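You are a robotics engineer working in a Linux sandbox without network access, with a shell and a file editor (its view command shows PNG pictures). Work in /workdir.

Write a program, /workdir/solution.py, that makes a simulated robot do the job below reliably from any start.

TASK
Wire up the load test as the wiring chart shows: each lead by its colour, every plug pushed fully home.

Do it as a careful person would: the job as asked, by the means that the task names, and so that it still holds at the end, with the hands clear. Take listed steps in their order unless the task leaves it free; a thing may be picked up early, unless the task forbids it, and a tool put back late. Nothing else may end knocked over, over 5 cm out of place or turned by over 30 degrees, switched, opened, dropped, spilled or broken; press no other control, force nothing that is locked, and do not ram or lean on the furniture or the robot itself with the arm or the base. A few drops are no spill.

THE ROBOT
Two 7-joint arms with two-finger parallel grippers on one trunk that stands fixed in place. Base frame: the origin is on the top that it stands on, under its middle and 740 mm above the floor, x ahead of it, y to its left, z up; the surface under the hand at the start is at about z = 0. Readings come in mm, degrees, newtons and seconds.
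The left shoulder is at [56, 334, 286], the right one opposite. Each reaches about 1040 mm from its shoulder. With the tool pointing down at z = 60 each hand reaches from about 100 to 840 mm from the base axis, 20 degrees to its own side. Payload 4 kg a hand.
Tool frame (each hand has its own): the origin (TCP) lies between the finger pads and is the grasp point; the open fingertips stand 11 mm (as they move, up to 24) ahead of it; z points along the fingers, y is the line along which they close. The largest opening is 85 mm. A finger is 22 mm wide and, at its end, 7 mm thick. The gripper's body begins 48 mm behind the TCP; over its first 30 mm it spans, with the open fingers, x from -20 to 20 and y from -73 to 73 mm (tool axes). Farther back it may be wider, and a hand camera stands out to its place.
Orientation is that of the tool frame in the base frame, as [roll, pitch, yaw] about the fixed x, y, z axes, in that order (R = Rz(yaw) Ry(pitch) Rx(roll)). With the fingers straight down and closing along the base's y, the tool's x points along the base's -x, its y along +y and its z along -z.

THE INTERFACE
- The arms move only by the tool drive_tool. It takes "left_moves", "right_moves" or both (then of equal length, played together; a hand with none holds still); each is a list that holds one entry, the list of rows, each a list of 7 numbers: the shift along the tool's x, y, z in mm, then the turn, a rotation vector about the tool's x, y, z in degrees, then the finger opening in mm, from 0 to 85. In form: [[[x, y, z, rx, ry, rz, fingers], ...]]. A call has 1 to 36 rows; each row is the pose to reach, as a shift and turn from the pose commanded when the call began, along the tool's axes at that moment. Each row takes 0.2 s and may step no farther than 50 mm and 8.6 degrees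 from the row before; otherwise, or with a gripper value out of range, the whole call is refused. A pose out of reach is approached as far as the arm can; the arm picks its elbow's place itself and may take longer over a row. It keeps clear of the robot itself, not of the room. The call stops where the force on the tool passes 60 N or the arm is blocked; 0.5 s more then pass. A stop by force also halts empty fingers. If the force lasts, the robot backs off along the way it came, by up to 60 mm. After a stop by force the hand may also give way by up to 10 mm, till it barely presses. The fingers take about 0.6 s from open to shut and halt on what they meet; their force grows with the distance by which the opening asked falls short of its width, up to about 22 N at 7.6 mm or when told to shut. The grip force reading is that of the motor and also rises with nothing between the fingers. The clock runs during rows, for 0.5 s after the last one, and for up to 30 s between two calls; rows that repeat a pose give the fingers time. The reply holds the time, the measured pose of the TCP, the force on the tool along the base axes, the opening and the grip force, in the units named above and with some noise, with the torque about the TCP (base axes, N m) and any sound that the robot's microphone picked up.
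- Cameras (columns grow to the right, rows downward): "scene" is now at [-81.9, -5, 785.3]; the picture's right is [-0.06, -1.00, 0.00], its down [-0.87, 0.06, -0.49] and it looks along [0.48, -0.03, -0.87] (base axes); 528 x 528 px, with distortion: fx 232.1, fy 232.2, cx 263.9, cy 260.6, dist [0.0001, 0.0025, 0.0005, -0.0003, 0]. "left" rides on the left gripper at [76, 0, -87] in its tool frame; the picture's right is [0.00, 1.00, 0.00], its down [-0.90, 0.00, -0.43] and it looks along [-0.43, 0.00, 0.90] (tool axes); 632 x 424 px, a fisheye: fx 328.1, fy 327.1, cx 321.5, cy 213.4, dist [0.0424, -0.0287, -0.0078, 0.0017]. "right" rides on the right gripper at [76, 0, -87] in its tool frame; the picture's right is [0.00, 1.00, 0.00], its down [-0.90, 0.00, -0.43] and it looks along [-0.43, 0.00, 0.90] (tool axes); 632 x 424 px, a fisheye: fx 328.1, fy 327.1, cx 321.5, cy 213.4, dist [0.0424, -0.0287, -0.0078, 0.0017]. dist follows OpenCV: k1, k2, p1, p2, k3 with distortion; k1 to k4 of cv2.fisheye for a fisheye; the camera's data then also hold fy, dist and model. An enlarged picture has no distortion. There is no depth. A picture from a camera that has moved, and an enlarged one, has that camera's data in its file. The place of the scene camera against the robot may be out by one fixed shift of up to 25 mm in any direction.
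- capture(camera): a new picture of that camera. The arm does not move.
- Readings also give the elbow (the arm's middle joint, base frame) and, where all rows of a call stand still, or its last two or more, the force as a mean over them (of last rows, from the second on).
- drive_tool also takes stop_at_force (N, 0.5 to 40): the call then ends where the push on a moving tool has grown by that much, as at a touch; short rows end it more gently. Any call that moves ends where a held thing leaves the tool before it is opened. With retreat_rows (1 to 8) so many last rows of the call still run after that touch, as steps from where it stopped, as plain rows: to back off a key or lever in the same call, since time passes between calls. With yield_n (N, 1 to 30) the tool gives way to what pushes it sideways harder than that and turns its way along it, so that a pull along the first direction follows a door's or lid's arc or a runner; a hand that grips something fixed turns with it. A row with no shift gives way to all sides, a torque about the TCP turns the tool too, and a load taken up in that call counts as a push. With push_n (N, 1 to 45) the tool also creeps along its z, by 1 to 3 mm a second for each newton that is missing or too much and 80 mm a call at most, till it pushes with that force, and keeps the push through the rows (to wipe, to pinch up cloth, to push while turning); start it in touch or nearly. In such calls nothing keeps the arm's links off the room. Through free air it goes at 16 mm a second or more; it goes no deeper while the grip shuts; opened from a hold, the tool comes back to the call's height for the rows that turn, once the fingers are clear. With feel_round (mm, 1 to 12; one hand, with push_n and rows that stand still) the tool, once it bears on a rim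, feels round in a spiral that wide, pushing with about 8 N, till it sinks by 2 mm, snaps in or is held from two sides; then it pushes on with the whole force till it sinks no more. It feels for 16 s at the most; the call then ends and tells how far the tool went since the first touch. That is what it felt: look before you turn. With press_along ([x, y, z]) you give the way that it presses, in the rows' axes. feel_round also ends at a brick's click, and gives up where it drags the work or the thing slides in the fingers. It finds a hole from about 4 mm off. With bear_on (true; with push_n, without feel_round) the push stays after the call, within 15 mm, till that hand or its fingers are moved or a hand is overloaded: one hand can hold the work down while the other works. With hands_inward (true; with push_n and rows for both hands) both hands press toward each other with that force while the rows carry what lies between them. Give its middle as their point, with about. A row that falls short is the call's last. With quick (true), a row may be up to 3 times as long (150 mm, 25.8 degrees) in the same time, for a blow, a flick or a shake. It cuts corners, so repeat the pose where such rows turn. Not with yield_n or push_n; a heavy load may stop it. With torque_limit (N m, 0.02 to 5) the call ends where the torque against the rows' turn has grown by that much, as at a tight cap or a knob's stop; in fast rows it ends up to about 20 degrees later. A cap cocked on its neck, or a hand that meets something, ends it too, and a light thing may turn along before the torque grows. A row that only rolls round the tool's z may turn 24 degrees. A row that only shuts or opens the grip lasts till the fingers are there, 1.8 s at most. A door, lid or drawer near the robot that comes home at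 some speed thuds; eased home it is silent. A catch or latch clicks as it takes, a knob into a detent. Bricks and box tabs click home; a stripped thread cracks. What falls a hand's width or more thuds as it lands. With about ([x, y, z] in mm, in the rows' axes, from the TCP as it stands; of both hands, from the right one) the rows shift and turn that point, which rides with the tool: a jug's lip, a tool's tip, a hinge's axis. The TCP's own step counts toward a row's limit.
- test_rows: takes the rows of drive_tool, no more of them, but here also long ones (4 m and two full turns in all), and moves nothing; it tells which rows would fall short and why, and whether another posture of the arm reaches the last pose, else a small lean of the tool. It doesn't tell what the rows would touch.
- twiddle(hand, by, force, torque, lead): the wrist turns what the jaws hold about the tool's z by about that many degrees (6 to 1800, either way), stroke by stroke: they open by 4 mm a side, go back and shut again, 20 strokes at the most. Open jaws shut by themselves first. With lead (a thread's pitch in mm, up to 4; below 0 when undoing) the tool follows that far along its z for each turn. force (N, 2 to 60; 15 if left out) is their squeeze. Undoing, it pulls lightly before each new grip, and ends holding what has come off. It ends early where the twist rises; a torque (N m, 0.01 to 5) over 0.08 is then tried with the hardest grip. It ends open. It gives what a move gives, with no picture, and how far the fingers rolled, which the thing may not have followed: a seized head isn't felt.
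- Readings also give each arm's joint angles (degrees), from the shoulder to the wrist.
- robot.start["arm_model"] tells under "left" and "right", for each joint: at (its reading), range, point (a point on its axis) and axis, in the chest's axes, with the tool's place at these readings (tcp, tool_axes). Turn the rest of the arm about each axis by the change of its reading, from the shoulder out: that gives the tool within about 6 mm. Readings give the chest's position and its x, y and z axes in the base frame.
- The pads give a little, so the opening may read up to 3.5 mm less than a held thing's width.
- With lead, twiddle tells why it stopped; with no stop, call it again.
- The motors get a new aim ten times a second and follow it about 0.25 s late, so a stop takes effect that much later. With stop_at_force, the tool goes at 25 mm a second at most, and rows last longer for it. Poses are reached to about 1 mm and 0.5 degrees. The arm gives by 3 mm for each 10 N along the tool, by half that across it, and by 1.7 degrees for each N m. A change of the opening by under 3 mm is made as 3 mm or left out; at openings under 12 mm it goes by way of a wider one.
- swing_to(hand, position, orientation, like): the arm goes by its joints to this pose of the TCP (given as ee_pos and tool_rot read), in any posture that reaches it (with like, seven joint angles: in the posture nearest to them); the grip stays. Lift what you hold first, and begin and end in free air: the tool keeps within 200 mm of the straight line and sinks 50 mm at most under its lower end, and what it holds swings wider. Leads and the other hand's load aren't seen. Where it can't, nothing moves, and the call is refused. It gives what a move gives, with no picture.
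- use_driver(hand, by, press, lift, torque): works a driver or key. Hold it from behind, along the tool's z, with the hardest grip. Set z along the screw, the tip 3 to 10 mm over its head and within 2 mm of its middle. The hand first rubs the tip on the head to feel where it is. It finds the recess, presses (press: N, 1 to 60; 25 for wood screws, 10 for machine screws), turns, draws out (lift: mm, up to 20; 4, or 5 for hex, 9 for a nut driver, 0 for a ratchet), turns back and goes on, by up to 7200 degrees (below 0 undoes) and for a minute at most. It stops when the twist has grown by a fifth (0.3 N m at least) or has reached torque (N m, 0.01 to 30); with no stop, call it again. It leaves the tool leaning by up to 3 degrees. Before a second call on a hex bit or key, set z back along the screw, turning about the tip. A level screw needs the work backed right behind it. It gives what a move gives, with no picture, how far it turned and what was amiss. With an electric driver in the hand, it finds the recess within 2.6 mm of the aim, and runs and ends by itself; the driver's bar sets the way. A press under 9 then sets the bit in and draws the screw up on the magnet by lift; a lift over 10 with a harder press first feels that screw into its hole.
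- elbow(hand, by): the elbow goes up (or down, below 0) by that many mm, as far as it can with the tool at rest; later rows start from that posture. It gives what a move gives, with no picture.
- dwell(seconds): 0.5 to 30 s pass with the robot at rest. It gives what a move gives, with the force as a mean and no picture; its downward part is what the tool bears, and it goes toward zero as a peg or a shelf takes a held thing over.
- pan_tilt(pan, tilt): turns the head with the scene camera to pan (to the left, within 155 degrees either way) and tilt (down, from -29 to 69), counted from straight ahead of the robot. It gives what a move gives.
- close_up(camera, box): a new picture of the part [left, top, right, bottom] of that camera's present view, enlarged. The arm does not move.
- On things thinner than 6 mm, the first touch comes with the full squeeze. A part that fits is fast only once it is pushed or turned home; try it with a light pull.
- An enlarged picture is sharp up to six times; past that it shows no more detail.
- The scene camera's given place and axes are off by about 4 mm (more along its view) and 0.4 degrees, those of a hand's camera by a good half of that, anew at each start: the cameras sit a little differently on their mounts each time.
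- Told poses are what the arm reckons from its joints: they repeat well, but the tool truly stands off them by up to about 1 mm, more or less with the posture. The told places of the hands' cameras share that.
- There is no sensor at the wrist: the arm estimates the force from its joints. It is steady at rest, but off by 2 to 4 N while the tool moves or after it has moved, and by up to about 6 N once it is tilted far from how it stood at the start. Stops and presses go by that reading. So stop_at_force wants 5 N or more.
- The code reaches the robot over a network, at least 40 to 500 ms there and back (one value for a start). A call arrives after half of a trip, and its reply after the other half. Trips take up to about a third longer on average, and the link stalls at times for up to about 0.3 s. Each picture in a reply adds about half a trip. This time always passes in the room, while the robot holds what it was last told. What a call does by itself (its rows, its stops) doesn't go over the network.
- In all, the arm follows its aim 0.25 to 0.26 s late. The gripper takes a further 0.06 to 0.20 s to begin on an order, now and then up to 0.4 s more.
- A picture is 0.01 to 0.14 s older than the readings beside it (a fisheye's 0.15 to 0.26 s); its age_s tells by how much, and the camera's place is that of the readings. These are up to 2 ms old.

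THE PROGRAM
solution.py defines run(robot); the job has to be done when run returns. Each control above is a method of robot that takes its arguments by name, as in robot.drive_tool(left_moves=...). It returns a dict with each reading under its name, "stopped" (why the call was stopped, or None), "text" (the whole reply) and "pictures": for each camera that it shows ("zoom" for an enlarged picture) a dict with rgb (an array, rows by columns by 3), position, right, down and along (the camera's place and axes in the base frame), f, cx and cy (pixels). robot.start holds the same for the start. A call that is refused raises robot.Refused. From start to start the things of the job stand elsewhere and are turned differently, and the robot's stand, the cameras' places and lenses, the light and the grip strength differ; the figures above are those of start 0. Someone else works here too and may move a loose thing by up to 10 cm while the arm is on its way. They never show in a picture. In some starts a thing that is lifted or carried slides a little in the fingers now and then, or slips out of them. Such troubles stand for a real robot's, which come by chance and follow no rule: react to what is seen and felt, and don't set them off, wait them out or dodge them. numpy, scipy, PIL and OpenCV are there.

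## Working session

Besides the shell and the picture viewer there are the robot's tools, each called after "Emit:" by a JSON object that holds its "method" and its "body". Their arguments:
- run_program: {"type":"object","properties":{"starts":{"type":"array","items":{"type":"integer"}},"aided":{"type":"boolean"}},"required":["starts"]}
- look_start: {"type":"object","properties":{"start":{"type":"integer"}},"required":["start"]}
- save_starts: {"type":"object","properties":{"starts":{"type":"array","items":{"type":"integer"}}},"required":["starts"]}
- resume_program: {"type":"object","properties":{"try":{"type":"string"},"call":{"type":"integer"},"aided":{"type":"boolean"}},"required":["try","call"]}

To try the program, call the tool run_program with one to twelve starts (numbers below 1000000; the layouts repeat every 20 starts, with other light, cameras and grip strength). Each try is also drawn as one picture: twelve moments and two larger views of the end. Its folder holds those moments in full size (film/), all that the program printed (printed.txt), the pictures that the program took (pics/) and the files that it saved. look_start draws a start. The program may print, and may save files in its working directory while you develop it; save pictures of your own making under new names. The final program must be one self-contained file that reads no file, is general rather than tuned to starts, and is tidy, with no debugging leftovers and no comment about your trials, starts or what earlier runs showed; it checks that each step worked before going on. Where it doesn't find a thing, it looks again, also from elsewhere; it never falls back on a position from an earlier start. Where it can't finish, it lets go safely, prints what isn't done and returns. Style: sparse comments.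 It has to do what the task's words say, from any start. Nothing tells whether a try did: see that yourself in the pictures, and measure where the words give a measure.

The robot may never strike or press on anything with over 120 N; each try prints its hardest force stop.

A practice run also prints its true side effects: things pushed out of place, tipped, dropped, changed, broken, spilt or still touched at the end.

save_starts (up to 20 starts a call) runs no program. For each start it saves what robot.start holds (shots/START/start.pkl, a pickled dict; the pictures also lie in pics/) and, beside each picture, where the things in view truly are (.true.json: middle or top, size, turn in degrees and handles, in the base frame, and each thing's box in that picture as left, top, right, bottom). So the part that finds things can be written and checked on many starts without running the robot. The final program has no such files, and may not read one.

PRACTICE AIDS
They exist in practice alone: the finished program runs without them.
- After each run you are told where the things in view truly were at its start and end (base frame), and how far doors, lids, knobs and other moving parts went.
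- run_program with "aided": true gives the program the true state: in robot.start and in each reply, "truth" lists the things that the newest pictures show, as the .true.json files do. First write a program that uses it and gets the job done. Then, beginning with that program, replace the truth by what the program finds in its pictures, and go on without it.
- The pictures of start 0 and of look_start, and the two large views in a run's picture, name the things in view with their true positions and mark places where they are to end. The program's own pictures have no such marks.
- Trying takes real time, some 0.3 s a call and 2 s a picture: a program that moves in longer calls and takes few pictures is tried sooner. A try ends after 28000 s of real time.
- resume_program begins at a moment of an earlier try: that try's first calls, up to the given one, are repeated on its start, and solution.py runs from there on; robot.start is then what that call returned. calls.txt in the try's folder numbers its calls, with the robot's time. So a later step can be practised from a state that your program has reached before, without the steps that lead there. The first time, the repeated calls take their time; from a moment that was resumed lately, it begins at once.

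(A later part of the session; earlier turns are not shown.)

View /tmp/a.jpg

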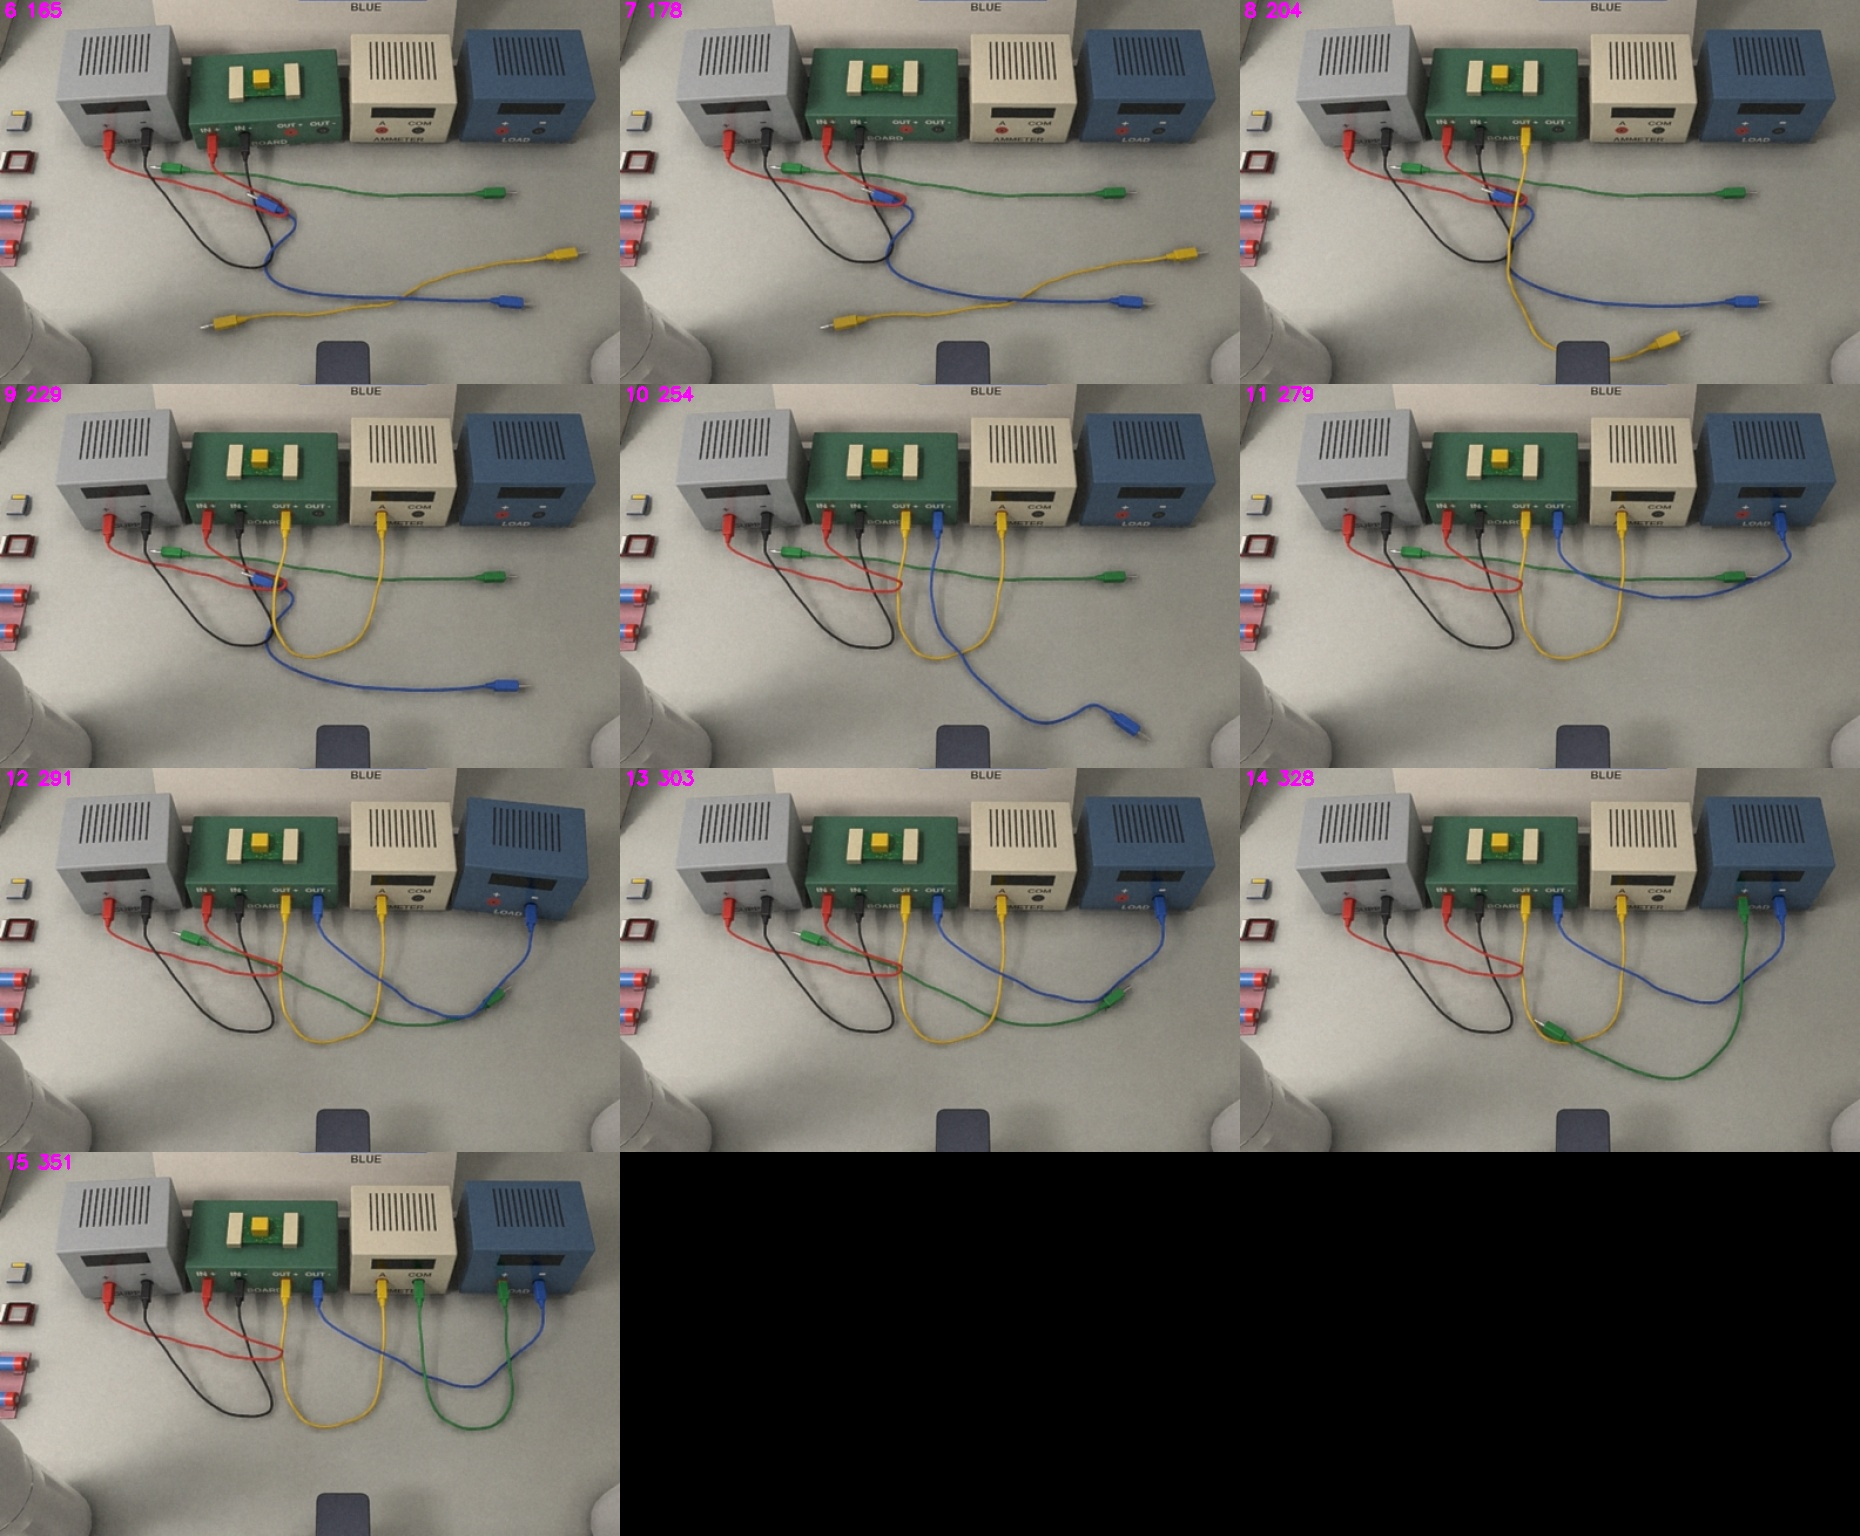

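View /tmp/b.jpg

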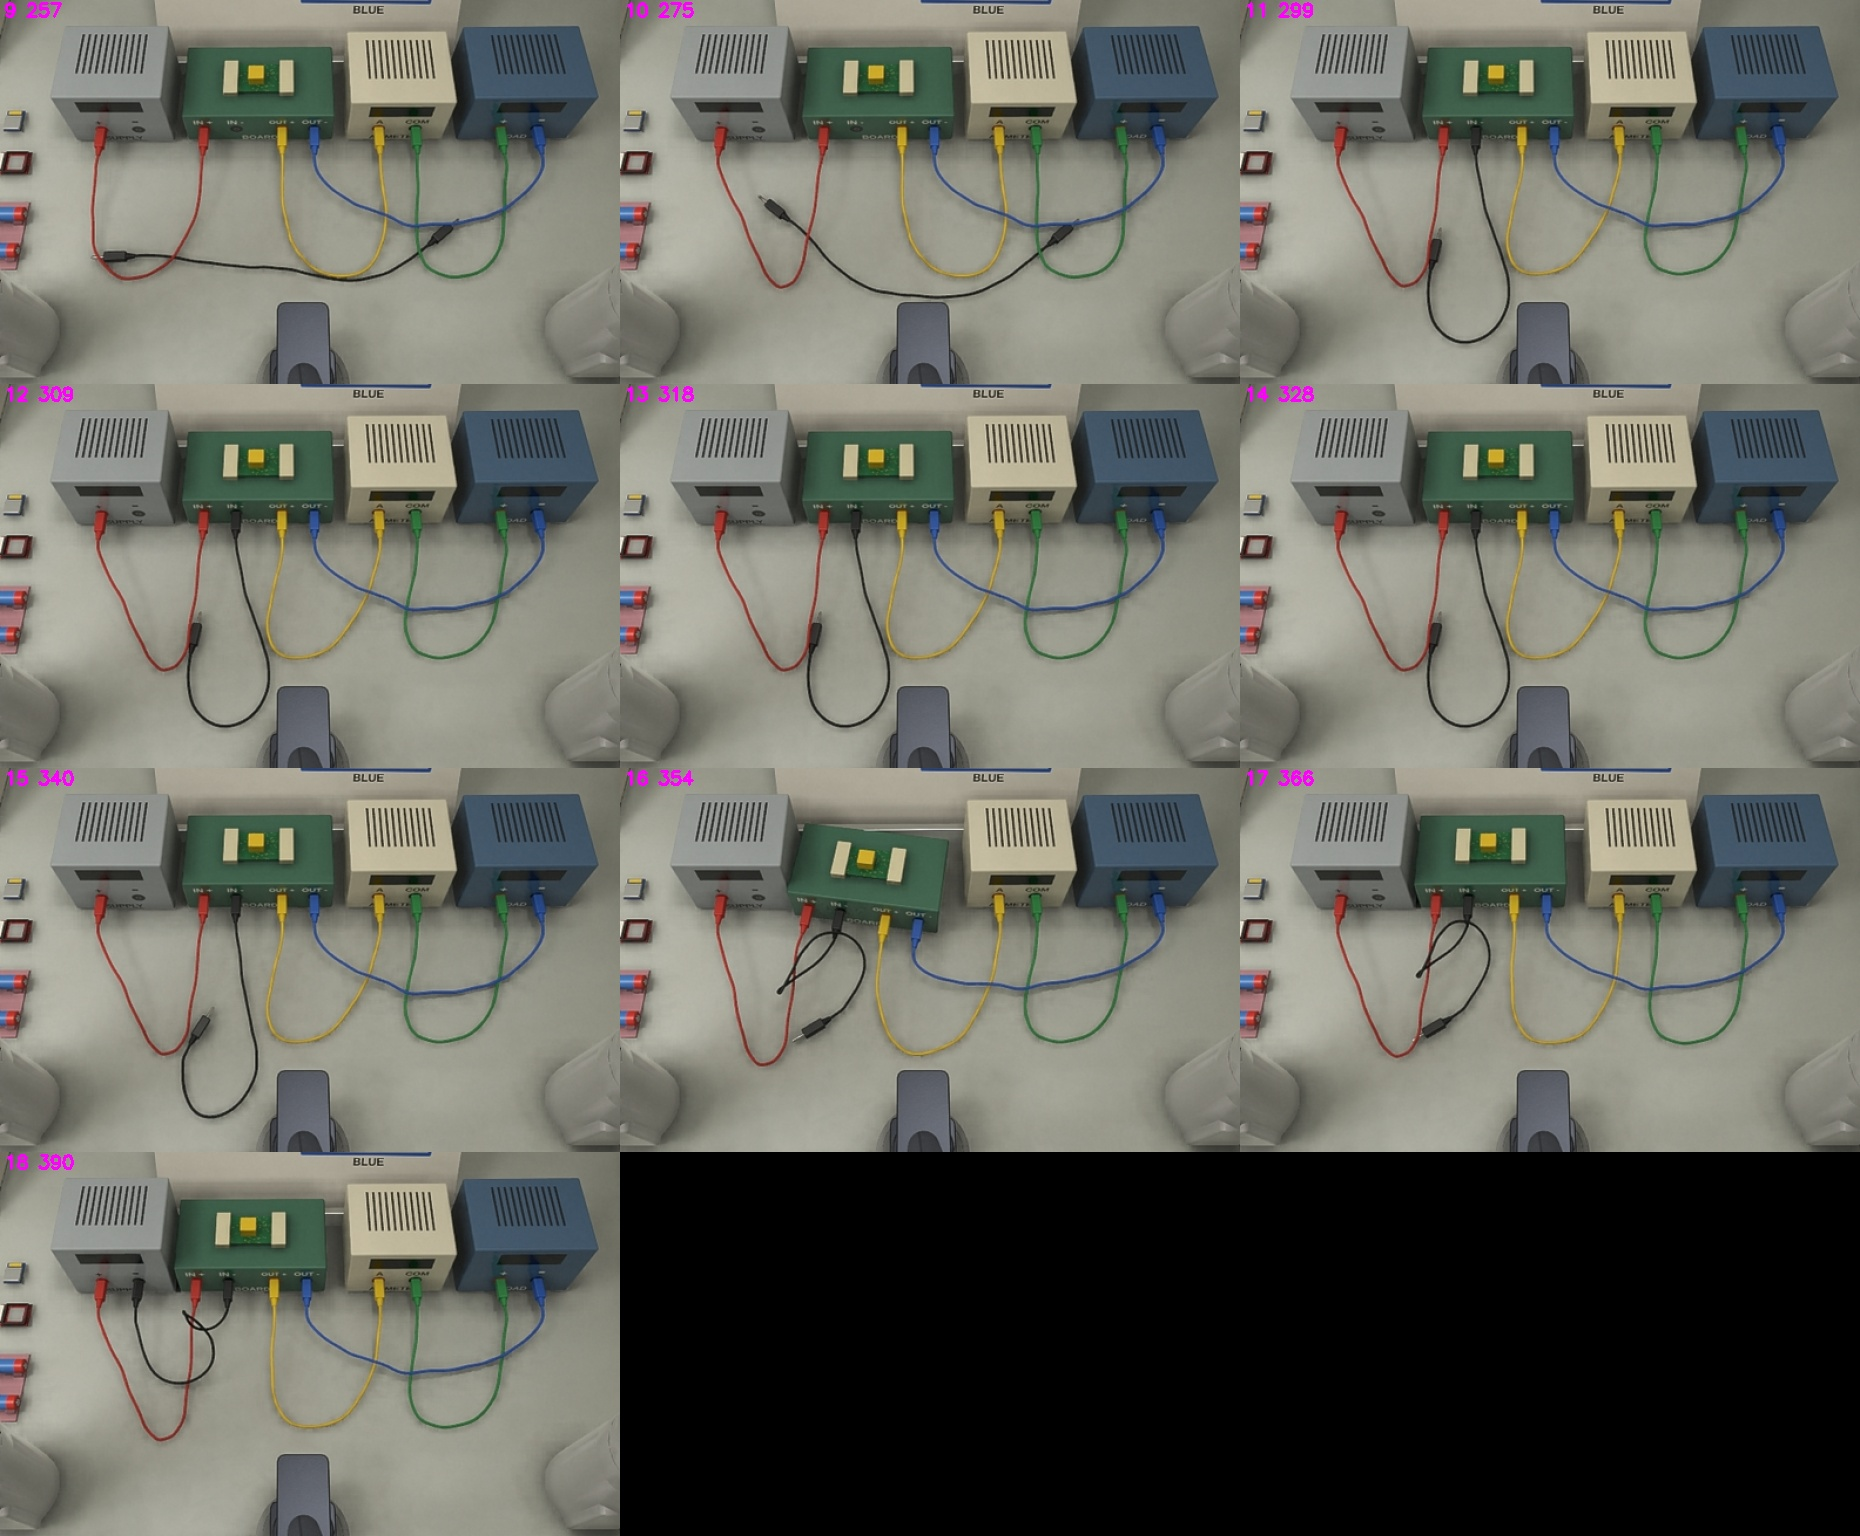

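```bash
cd /workdir; cat dev/t28.py; cat > solution.py <<'E'
def run(robot):
    s=robot.start
    print(s["left_ee_pos"],s["left_tool_rot"],s["right_ee_pos"],s["right_tool_rot"],s["left_finger_gap"],s["right_finger_gap"])
E
```

```text
import sys,re; sys.path.insert(0,'dev'); from t26 import *
for run in sorted([f[:-8] for f in glob.glob('runs/0[12][0-9]_*/log.txt')]):
    L_=open(run+'/log.txt').read().split('\n')
    if any('resume' in l for l in L_[:2]): continue
    for l in L_:
        m=re.match(r'(\d+) HAUL (\w+) (\w+)',l)
        if m:
            cps=[f[-7:-4] for f in sorted(glob.glob(run+'/c*.pkl')) if int(f[-7:-4])<int(m[1])]
            try: c,table,plugs,g=scene(run[5:]+':'+cps[-1])
            except Exception as ex: print(run,ex); continue
            ends=[p for p in plugs if p.colour==m[3]]; t=time.time(); s=c.haul_for(g,m[3],ends)
            print(run[5:],re.sub(r'\.\d+','',l),'| plugs',[(int(p.at[0]),int(p.at[1]),int(p.heading)) for p in ends],'anchor',c.sockets[c.plugged(m[3]),:2].round())
            if s: print('      ->',s.do.args[0].name,'%.1f'%s.cost,np.int32(s.do.args[2][:4]),*[np.int32(w[:4]) for w in s.do.args[3][2:]],'%.1fs'%(time.time()-t))
            else: print('      -> none')
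```

Emit:
{"method": "resume_program", "body": {"try": "032_start257", "call": 305}}

```text
start 257: the program ran to its end; ended at 714 s after 0 calls; force stops 0; side effects: rig black lead is still touched; picture: runs/043_start257/film.png
truly, at the start (base frame, mm): red test lead middle [253.0, 11.0, 2.0]; red plug middle [251.0, 226.0, 6.0], turned 76.0 degrees; red plug middle [253.0, -204.0, 6.0], turned 49.0 degrees; black test lead middle [166.0, 17.0, 3.0]; black plug middle [155.0, 232.0, 6.0], turned 133.0 degrees; black plug middle [177.0, -197.0, 6.0], turned -72.0 degrees; yellow test lead middle [71.0, 47.0, 2.0]; yellow plug middle [9.0, 253.0, 6.0], turned 157.0 degrees; yellow plug middle [133.0, -159.0, 6.0], turned 134.0 degrees; green test lead middle [269.0, -115.0, 2.0]; green plug middle [278.0, 100.0, 6.0], turned 47.0 degrees; green plug middle [260.0, -330.0, 6.0], turned 88.0 degrees; blue test lead middle [173.0, -93.0, 2.0]; blue plug middle [197.0, 119.0, 6.0], turned 177.0 degrees; blue plug middle [135.0, -303.0, 6.0], turned 21.0 degrees; bench supply middle [373.0, 235.0, 58.0], turned -90.0 degrees
truly, at the end (base frame, mm): red test lead middle [196.0, 178.0, 26.0]; red plug middle [307.0, 259.0, 36.0], turned -95.0 degrees; red plug middle [307.0, 125.0, 36.0], turned -92.0 degrees; black test lead middle [136.0, 89.0, 8.0]; black plug middle [308.0, 83.0, 36.0], turned -148.0 degrees; black plug middle [154.0, 122.0, 7.0], turned 61.0 degrees; yellow test lead middle [197.0, -23.0, 19.0]; yellow plug middle [308.0, -103.0, 36.0], turned 112.0 degrees; yellow plug middle [308.0, 23.0, 36.0], turned 95.0 degrees; green test lead middle [198.0, -191.0, 14.0]; green plug middle [308.0, -151.0, 36.0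], turned 74.0 degrees; green plug middle [307.0, -262.0, 36.0], turned 91.0 degrees; blue test lead middle [223.0, -166.0, 22.0]; blue plug middle [308.0, -310.0, 36.0], turned -70.0 degrees; blue plug middle [308.0, -19.0, 36.0], turned -125.0 degrees; board fixture middle [374.0, 53.0, 44.0], turned -90.0 degrees
[419.6, 394.9, 492.0] [-179.9, 30.0, -155.1] [168.8, 65.4, 24.9] [-179.9, 0.0, 9.8] 23.9 2.8
```

```bash
cd /workdir && cp dev/final_v8.py solution.py && wc -l dev/sol.py solution.py && sed -n 1,330p dev/sol.py
```

```text
  1459 dev/sol.py
  1417 solution.py
  2876 total
"""Wires the load test as its chart shows: each lead by its colour, every plug pushed home."""
from collections import Counter, namedtuple
from contextlib import suppress
from functools import partial
from itertools import permutations, product, takewhile

import cv2
import numpy as np
from scipy.ndimage import grey_closing
from scipy.optimize import minimize
from scipy.spatial.transform import Rotation

X, Y, Z = np.eye(3)

# Sizes in mm. A plug's own axes: x toward the pin, origin in the middle of its body.
BODY, SIDE, TIP, RELIEF = 14.0, 6.0, 30.0, 22.5
SOCKET_Z, LEAD = 36.0, 440.0
Unit = namedtuple("Unit", "name sockets width height")
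UNITS = (Unit("supply", (0, 1), 135, 116), Unit("board", (2, 3, 4, 5), 190, 90),
         Unit("ammeter", (6, 7), 130, 101), Unit("load", (8, 9), 150, 111))
TINTS = {"red": (1, .34, .31), "yellow": (1, .82, .22), "green": (.45, 1, .59), "blue": (.39, .55, 1)}
COLOURS = (*TINTS, "black")


def unit(v):
    return v / np.linalg.norm(v, axis=-1, keepdims=True)


def wrap(angle):
    return (angle + 180) % 360 - 180


def ramp(v, low, high):
    return np.clip((v - low) / (high - low), 0, 1)


def flat(heading):
    a = np.radians(heading)
    return np.stack([np.cos(a), np.sin(a), 0 * a], -1)


def attitude(heading, pitch=0, roll=0):
    """Axes of something that points along heading, is rolled about that line and pitched up."""
    angles = np.stack(np.broadcast_arrays(-np.asarray(pitch), roll, heading), -1)
    return Rotation.from_euler("yxz", angles, degrees=True).as_matrix()


def disc(radius):
    return cv2.getStructuringElement(cv2.MORPH_ELLIPSE, (2 * radius + 1,) * 2)


# ---------------------------------------------------------------- pictures

class View:
    def __init__(self, picture, shift=0):
        self.picture = picture
        self.rgb = picture["rgb"].astype(np.float32)
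        self.position = np.array(picture["position"], float) + shift
        self.axes = np.array([picture[k] for k in ("right", "down", "along")], float)

    def project(self, points):
        p = self.picture
        local = (np.asarray(points) - self.position) @ self.axes.T
        plane = local[..., :2] / np.maximum(local[..., 2:], 1)
        if p.get("model") == "fisheye":
            radius = np.linalg.norm(plane, axis=-1, keepdims=True) + 1e-9
            angle = np.arctan(radius)
            plane = plane / radius * angle * np.polyval([*p["dist"][::-1], 1], angle ** 2)
        return plane * p["f"] + (p["cx"], p["cy"])

    def sample(self, grid):
        """The colours at a grid of places, below zero where they are out of view."""
        pixels = self.project(grid).astype(np.float32)
        rgb = cv2.remap(self.rgb, pixels, None, cv2.INTER_LINEAR, borderMode=cv2.BORDER_REPLICATE)
        rgb[((pixels < 0) | (pixels > np.array(self.rgb.shape[1::-1]) - 1)).any(-1)] = -1
        return rgb

    def slide(self, point, axis, level):
        """Where the line of sight through point meets the plane axis = level."""
        ray = point - self.position
        return self.position + ray * (level - self.position @ axis) / (ray @ axis)


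def grid(origin, rows, row_steps, columns, column_steps):
    return origin + np.multiply.outer(row_steps, rows)[:, None] + np.multiply.outer(column_steps, columns)


def read(image, places):
    """Values of an image at (row, column) places."""
    cells = np.clip(np.rint(places).astype(int), 0, np.array(image.shape) - 1)
    return image[cells[..., 0], cells[..., 1]]


def peaks(score, floor, apart):
    top = cv2.dilate(score, np.ones((2 * apart + 1,) * 2, np.uint8))
    found = []
    for cell in sorted(np.argwhere((score >= top) & (score > floor)), key=lambda c: -score[tuple(c)]):
        if all(np.abs(cell - other).max() > apart for other in found):
            found.append(cell)
    return found


def chroma(rgb):
    log = np.log(np.maximum(rgb, 0) + .03)
    return log - log.mean(-1, keepdims=True)


def white_of(rgb):
    """The colour of the plain grey that fills most of the picture."""
    seen = np.vstack([rgb[rgb[..., 0] >= 0], np.full(3, 128, np.float32)])
    plain = seen[(np.ptp(seen, axis=1) < .35 * seen.max(1)) & (seen.max(1) > np.percentile(seen.max(1), 40))]
    return np.median(plain if len(plain) else seen, axis=0)


def depth_of(rgb, colour):
    tint = chroma(np.array(TINTS[colour]))
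    return chroma(rgb) @ tint / (tint @ tint)


def likeness(rgb, colour, around=1.0, floor=.2):
    """0 to 1 for each pixel. rgb is divided by white; black is judged against the brightness around."""
    c = chroma(rgb)
    if colour == "black":
        dark = ramp(rgb.max(-1) / around, .62, .36) * ramp(np.linalg.norm(c, axis=-1), .4, .25)
        return np.float32(dark * (rgb[..., 0] >= 0))
    hue = unit(c + 1e-6) @ unit(chroma(np.array(TINTS[colour])))
    return np.float32(ramp(depth_of(rgb, colour), floor, .6 + floor * .7) * ramp(hue, .86, .93))


def foreign(rgb, colour, among=COLOURS):
    """The share of these pixels that belongs to a lead of another colour."""
    return np.max([likeness(rgb, other, .5) for other in among if other != colour], 0).mean()


def filled(image, width):
    return cv2.morphologyEx(image, cv2.MORPH_CLOSE, np.ones((int(width) | 1,) * 2, np.uint8))


def surroundings(rgb, width):
    return np.maximum(filled(cv2.blur(np.float32(rgb.max(-1)), (3, 3)), width), .05)


def solid(rgb, colour, around, pixels_per_mm):
    """The likeness to a plug. A black one's top shines grey between its dark edges."""
    if colour != "black":
        return likeness(rgb, colour)
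    edges, darkish = (likeness(rgb, colour, share * around) for share in (.82, 1.4))
    return np.minimum(filled(edges, 13 * pixels_per_mm), darkish)


# ---------------------------------------------------------------- chart and sockets

def read_chart(view, middle):
    """The colour of the line under each of the ten terminals, from left to right."""
    votes = Counter()
    for slope in (0, -.03, .03, -.06, .06):
        places = grid(middle + 150 * X, Z, np.arange(60, 300., 1.5), -Y + slope * Z, np.arange(-330, 330., .7))
        rgb = view.sample(places)
        rgb /= white_of(rgb)
        around = surroundings(rgb, 25)
        maps = np.array([likeness(rgb, colour, around) for colour in COLOURS])
        kinds = np.where(maps.max(0) > .4, maps.argmax(0), -1)
        for row in kinds:
            edges = np.flatnonzero(np.diff(np.r_[0, row >= 0, 0]))
            lines = [np.bincount(row[a:b]).argmax() for a, b in zip(edges[::2], edges[1::2]) if 3 <= b - a <= 14]
            for first in range(len(lines) - 9):
                ten = lines[first:first + 10]
                if all(ten.count(k) == 2 for k in range(len(COLOURS))):
                    votes[tuple(COLOURS[k] for k in ten)] += 1
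    (best, count), (_, other) = (votes.most_common(2) + [(None, 0)] * 2)[:2]
    return best if count >= 6 and count > 3 * other else None


def ring_match(image, step, bands):
    """Weighted means over the circular bands (inner, outer, weight) about each pixel."""
    reach = int(max(band[1] for band in bands) / step) + 1
    radius = np.hypot(*np.mgrid[-reach:reach + 1, -reach:reach + 1]) * step
    kernel = 0
    for inner, outer, weight in bands:
        band = ramp(radius, inner - step / 2, inner + step / 2) * ramp(radius, outer + step / 2, outer - step / 2)
        kernel = kernel + weight * band / band.sum()
    return cv2.filter2D(np.float32(image), -1, np.float32(kernel), borderType=cv2.BORDER_REPLICATE)


def ring_scores(view, places, step):
    """How well a red and a black socket ring fit at each place of an upright grid."""
    rgb = view.sample(places)
    unseen = ring_match(rgb[..., 0] < 0, step, [(-1, 10, 1)]) > .02
    c = chroma(rgb / 100)
    red = ramp(c[..., 0] - c[..., 1:].max(-1), .15, .6)
    pale = np.log(np.maximum(rgb.max(-1), 0) + 5) + np.linalg.norm(c, axis=-1)
    scores = (ring_match(red, step, [(4.2, 8, 1), (9.3, 12, -1), (-1, 2.5, -.3)]),
              ring_match(pale, step, [(4.2, 8, -1.3), (9.3, 11.5, 1), (2.3, 3.5, .3)]))
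    return [np.where(unseen, 0, score) for score in scores]


def find_pairs(views, faces):
    """Socket pairs (red, then black on its right) on upright faces near the given x, best first."""
    step, found = .5, []
    for view, face in product(views, faces):
        foot = face * X + SOCKET_Z * Z
        span = np.arange(-600, 600, step)
        span = span[view.sample(grid(foot, Z, [0], Y, span))[0, :, 0] >= 0]
        if len(span) < 200:
            continue
        places = grid(foot, Z, np.arange(-50, 50, step), Y, span)
        red, black = ring_scores(view, places, step)
        for row, column in peaks(red, .3, 20):
            if abs(places[row, column, 2] - SOCKET_Z) > 32:
                continue
            top, left = row - 10, max(column - 112, 0)
            window = black[top:row + 11, left:max(column - 70, 1)]
            cell = np.add(np.unravel_index(window.argmax(), window.shape), (top, left))
            pair = np.array([view.slide(places[tuple(c)], Z, SOCKET_Z) for c in ((row, column), cell)])
            if window.max() > .05 and 38 < np.linalg.norm(pair[0] - pair[1]) < 54:
                found.append((red[row, column] + min(window.max(), .5), pair))
    pairs = []
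    for score, pair in sorted(found, key=lambda f: -f[0]):
        if score > .7 and all(np.linalg.norm(pair[:, None] - other, axis=-1).min() > 25 for other in pairs):
            pairs.append(pair)
    return pairs


# ---------------------------------------------------------------- plugs

Plug = namedtuple("Plug", "colour at heading score")


class Table:
    """The table from above, a pixel to the millimetre, as one likeness map for each colour."""

    def __init__(self, views, low, high):
        self.low = np.array(low, float)
        self.places = grid(np.r_[low, SIDE], X, np.arange(high[0] - low[0]), Y, np.arange(high[1] - low[1]))
        rgb = np.full(self.places.shape, -1, np.float32)
        for view in views:
            rgb = np.where(rgb < 0, view.sample(self.places), rgb)
        self.views, self.white = views, white_of(rgb)
        self.rgb = rgb / self.white
        self.around, self.open = surroundings(self.rgb, 31), np.ones(rgb.shape[:2], bool)
        self.maps = {colour: likeness(self.rgb, colour, self.around) for colour in COLOURS}

    def blank(self, mask):
        self.open &= ~mask
        for image in self.maps.values():
            image[mask] = 0

    def under(self, image, points):
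        return read(image, points[..., :2] - self.low)

    def bulky(self):
        """Where there is something thicker than a cord."""
        return np.any([cv2.morphologyEx(np.uint8(m > .4), cv2.MORPH_OPEN, disc(4)) for m in self.maps.values()], 0)

    def on_cord(self, plug):
        """Whether a long thin line leaves the plug's back. For a clear plug a short one of its own colour will do."""
        slim = cv2.dilate(np.uint8(self.bulky()), disc(1)) == 0
        behind = plug.at + np.array(list(product(range(-36, -23, 3), (-3, 0, 3), (0,)))) @ attitude(plug.heading).T

        def length(colours):
            thin = slim & np.any([self.maps[colour] > .3 for colour in colours], 0)
            _, labels, stats, _ = cv2.connectedComponentsWithStats(cv2.dilate(np.uint8(thin), disc(2)))
            return max([np.hypot(*stats[label, 2:4]) for label in self.under(labels, behind) if label], default=0)

        return length(COLOURS) > 130 or plug.score > .87 and length([plug.colour]) > 22

    def plugs(self, colour):
        """Places that look like a plug with a cord, best first."""
        image = cv2.GaussianBlur(solid(self.rgb, colour, self.around, 1) * self.open, (0, 0), .7)
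        headings, ahead, aside = np.array(list(product(range(0, 360, 6), range(-12, 13, 2), (-2, 0, 2)))).T
        along, across = flat(headings)[:, :2], flat(headings + 90)[:, :2]
        found = []
        for cell in peaks(cv2.GaussianBlur(image, (0, 0), 4), .5, 8):
            middles = cell + ahead[:, None] * along + aside[:, None] * across

            def mean(xs, ys):
                x, y = np.array(list(product(xs, ys))).T[:, :, None, None]
                return read(image, middles + x * along + y * across).mean(0)

            body = range(-12, 13, 3)
            tail = np.max([mean((-30, -33, -36), (y,)) for y in range(-6, 7, 2)], axis=0)
            score = (mean(body, (-4, -2, 2, 4)) + .3 * mean((-17, -20, -23), (0,)) + .3 * tail
                     - np.maximum(mean(body, (-9,)), mean(body, (9,))) - .5 * mean((-23, -27, -31), (-7, 7))
                     - .5 * mean((19, 23), (-4, 4)) - .5 * mean((22, 28, 34), (0,))) / 1.6
            best = score.argmax()
            found.append(Plug(colour, np.r_[middles[best] + self.low, SIDE], float(headings[best]), score[best]))
        plugs = []
        for plug in sorted(found, key=lambda p: -p.score):
            if plug.score > .45 and all(np.linalg.norm(plug.at - other.at) > 13 for other in plugs):
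                plugs.append(plug)
        return plugs


def plug_parts():
    corners = np.array(list(product((-1, 1), repeat=3)))
    body = np.vstack([corners * (np.array([BODY, SIDE, SIDE]) - 1 + axis) for axis in (X, Y, Z, np.full(3, .58))])
    rim = flat(np.arange(0, 360, 20.))[:, [2, 0, 1]]
    return body, np.vstack([rim * 4.8 - BODY * X, rim * 3 - RELIEF * X])


PLUG_PARTS = plug_parts()


def silhouette(view, parts):
    mask = np.zeros(view.rgb.shape[:2], np.uint8)
    for part in parts:
        cv2.fillConvexPoly(mask, cv2.convexHull(np.int32(16 * view.project(part))), 255, cv2.LINE_8, 4)
    return mask


def outline(view, at, axes):
    return silhouette(view, [at + part @ axes.T for part in PLUG_PARTS])


def fit_outline(view, evidence, place, steps, start=0, spread=np.inf):
    """The changes, fed to place(), at which the plug's outline covers most evidence; and how well it does."""
    area = np.count_nonzero(outline(view, *place(np.zeros(len(steps)))))

    def cover(change):
        mask = outline(view, *place(change))
        return cv2.mean(evidence, mask)[0] * cv2.countNonZero(mask) / max(area, 1)

    change = np.zeros(len(steps)) + start
    for size in (1, -.5):
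        simplex = np.vstack([change, change + size * np.diag(steps)])
        change = minimize(lambda c: .002 * np.sum((c / spread) ** 2) - cover(c), change, method="Nelder-Mead",
                          options=dict(initial_simplex=simplex, xatol=.03, fatol=1e-4)).x
    return change, cover(change)
```

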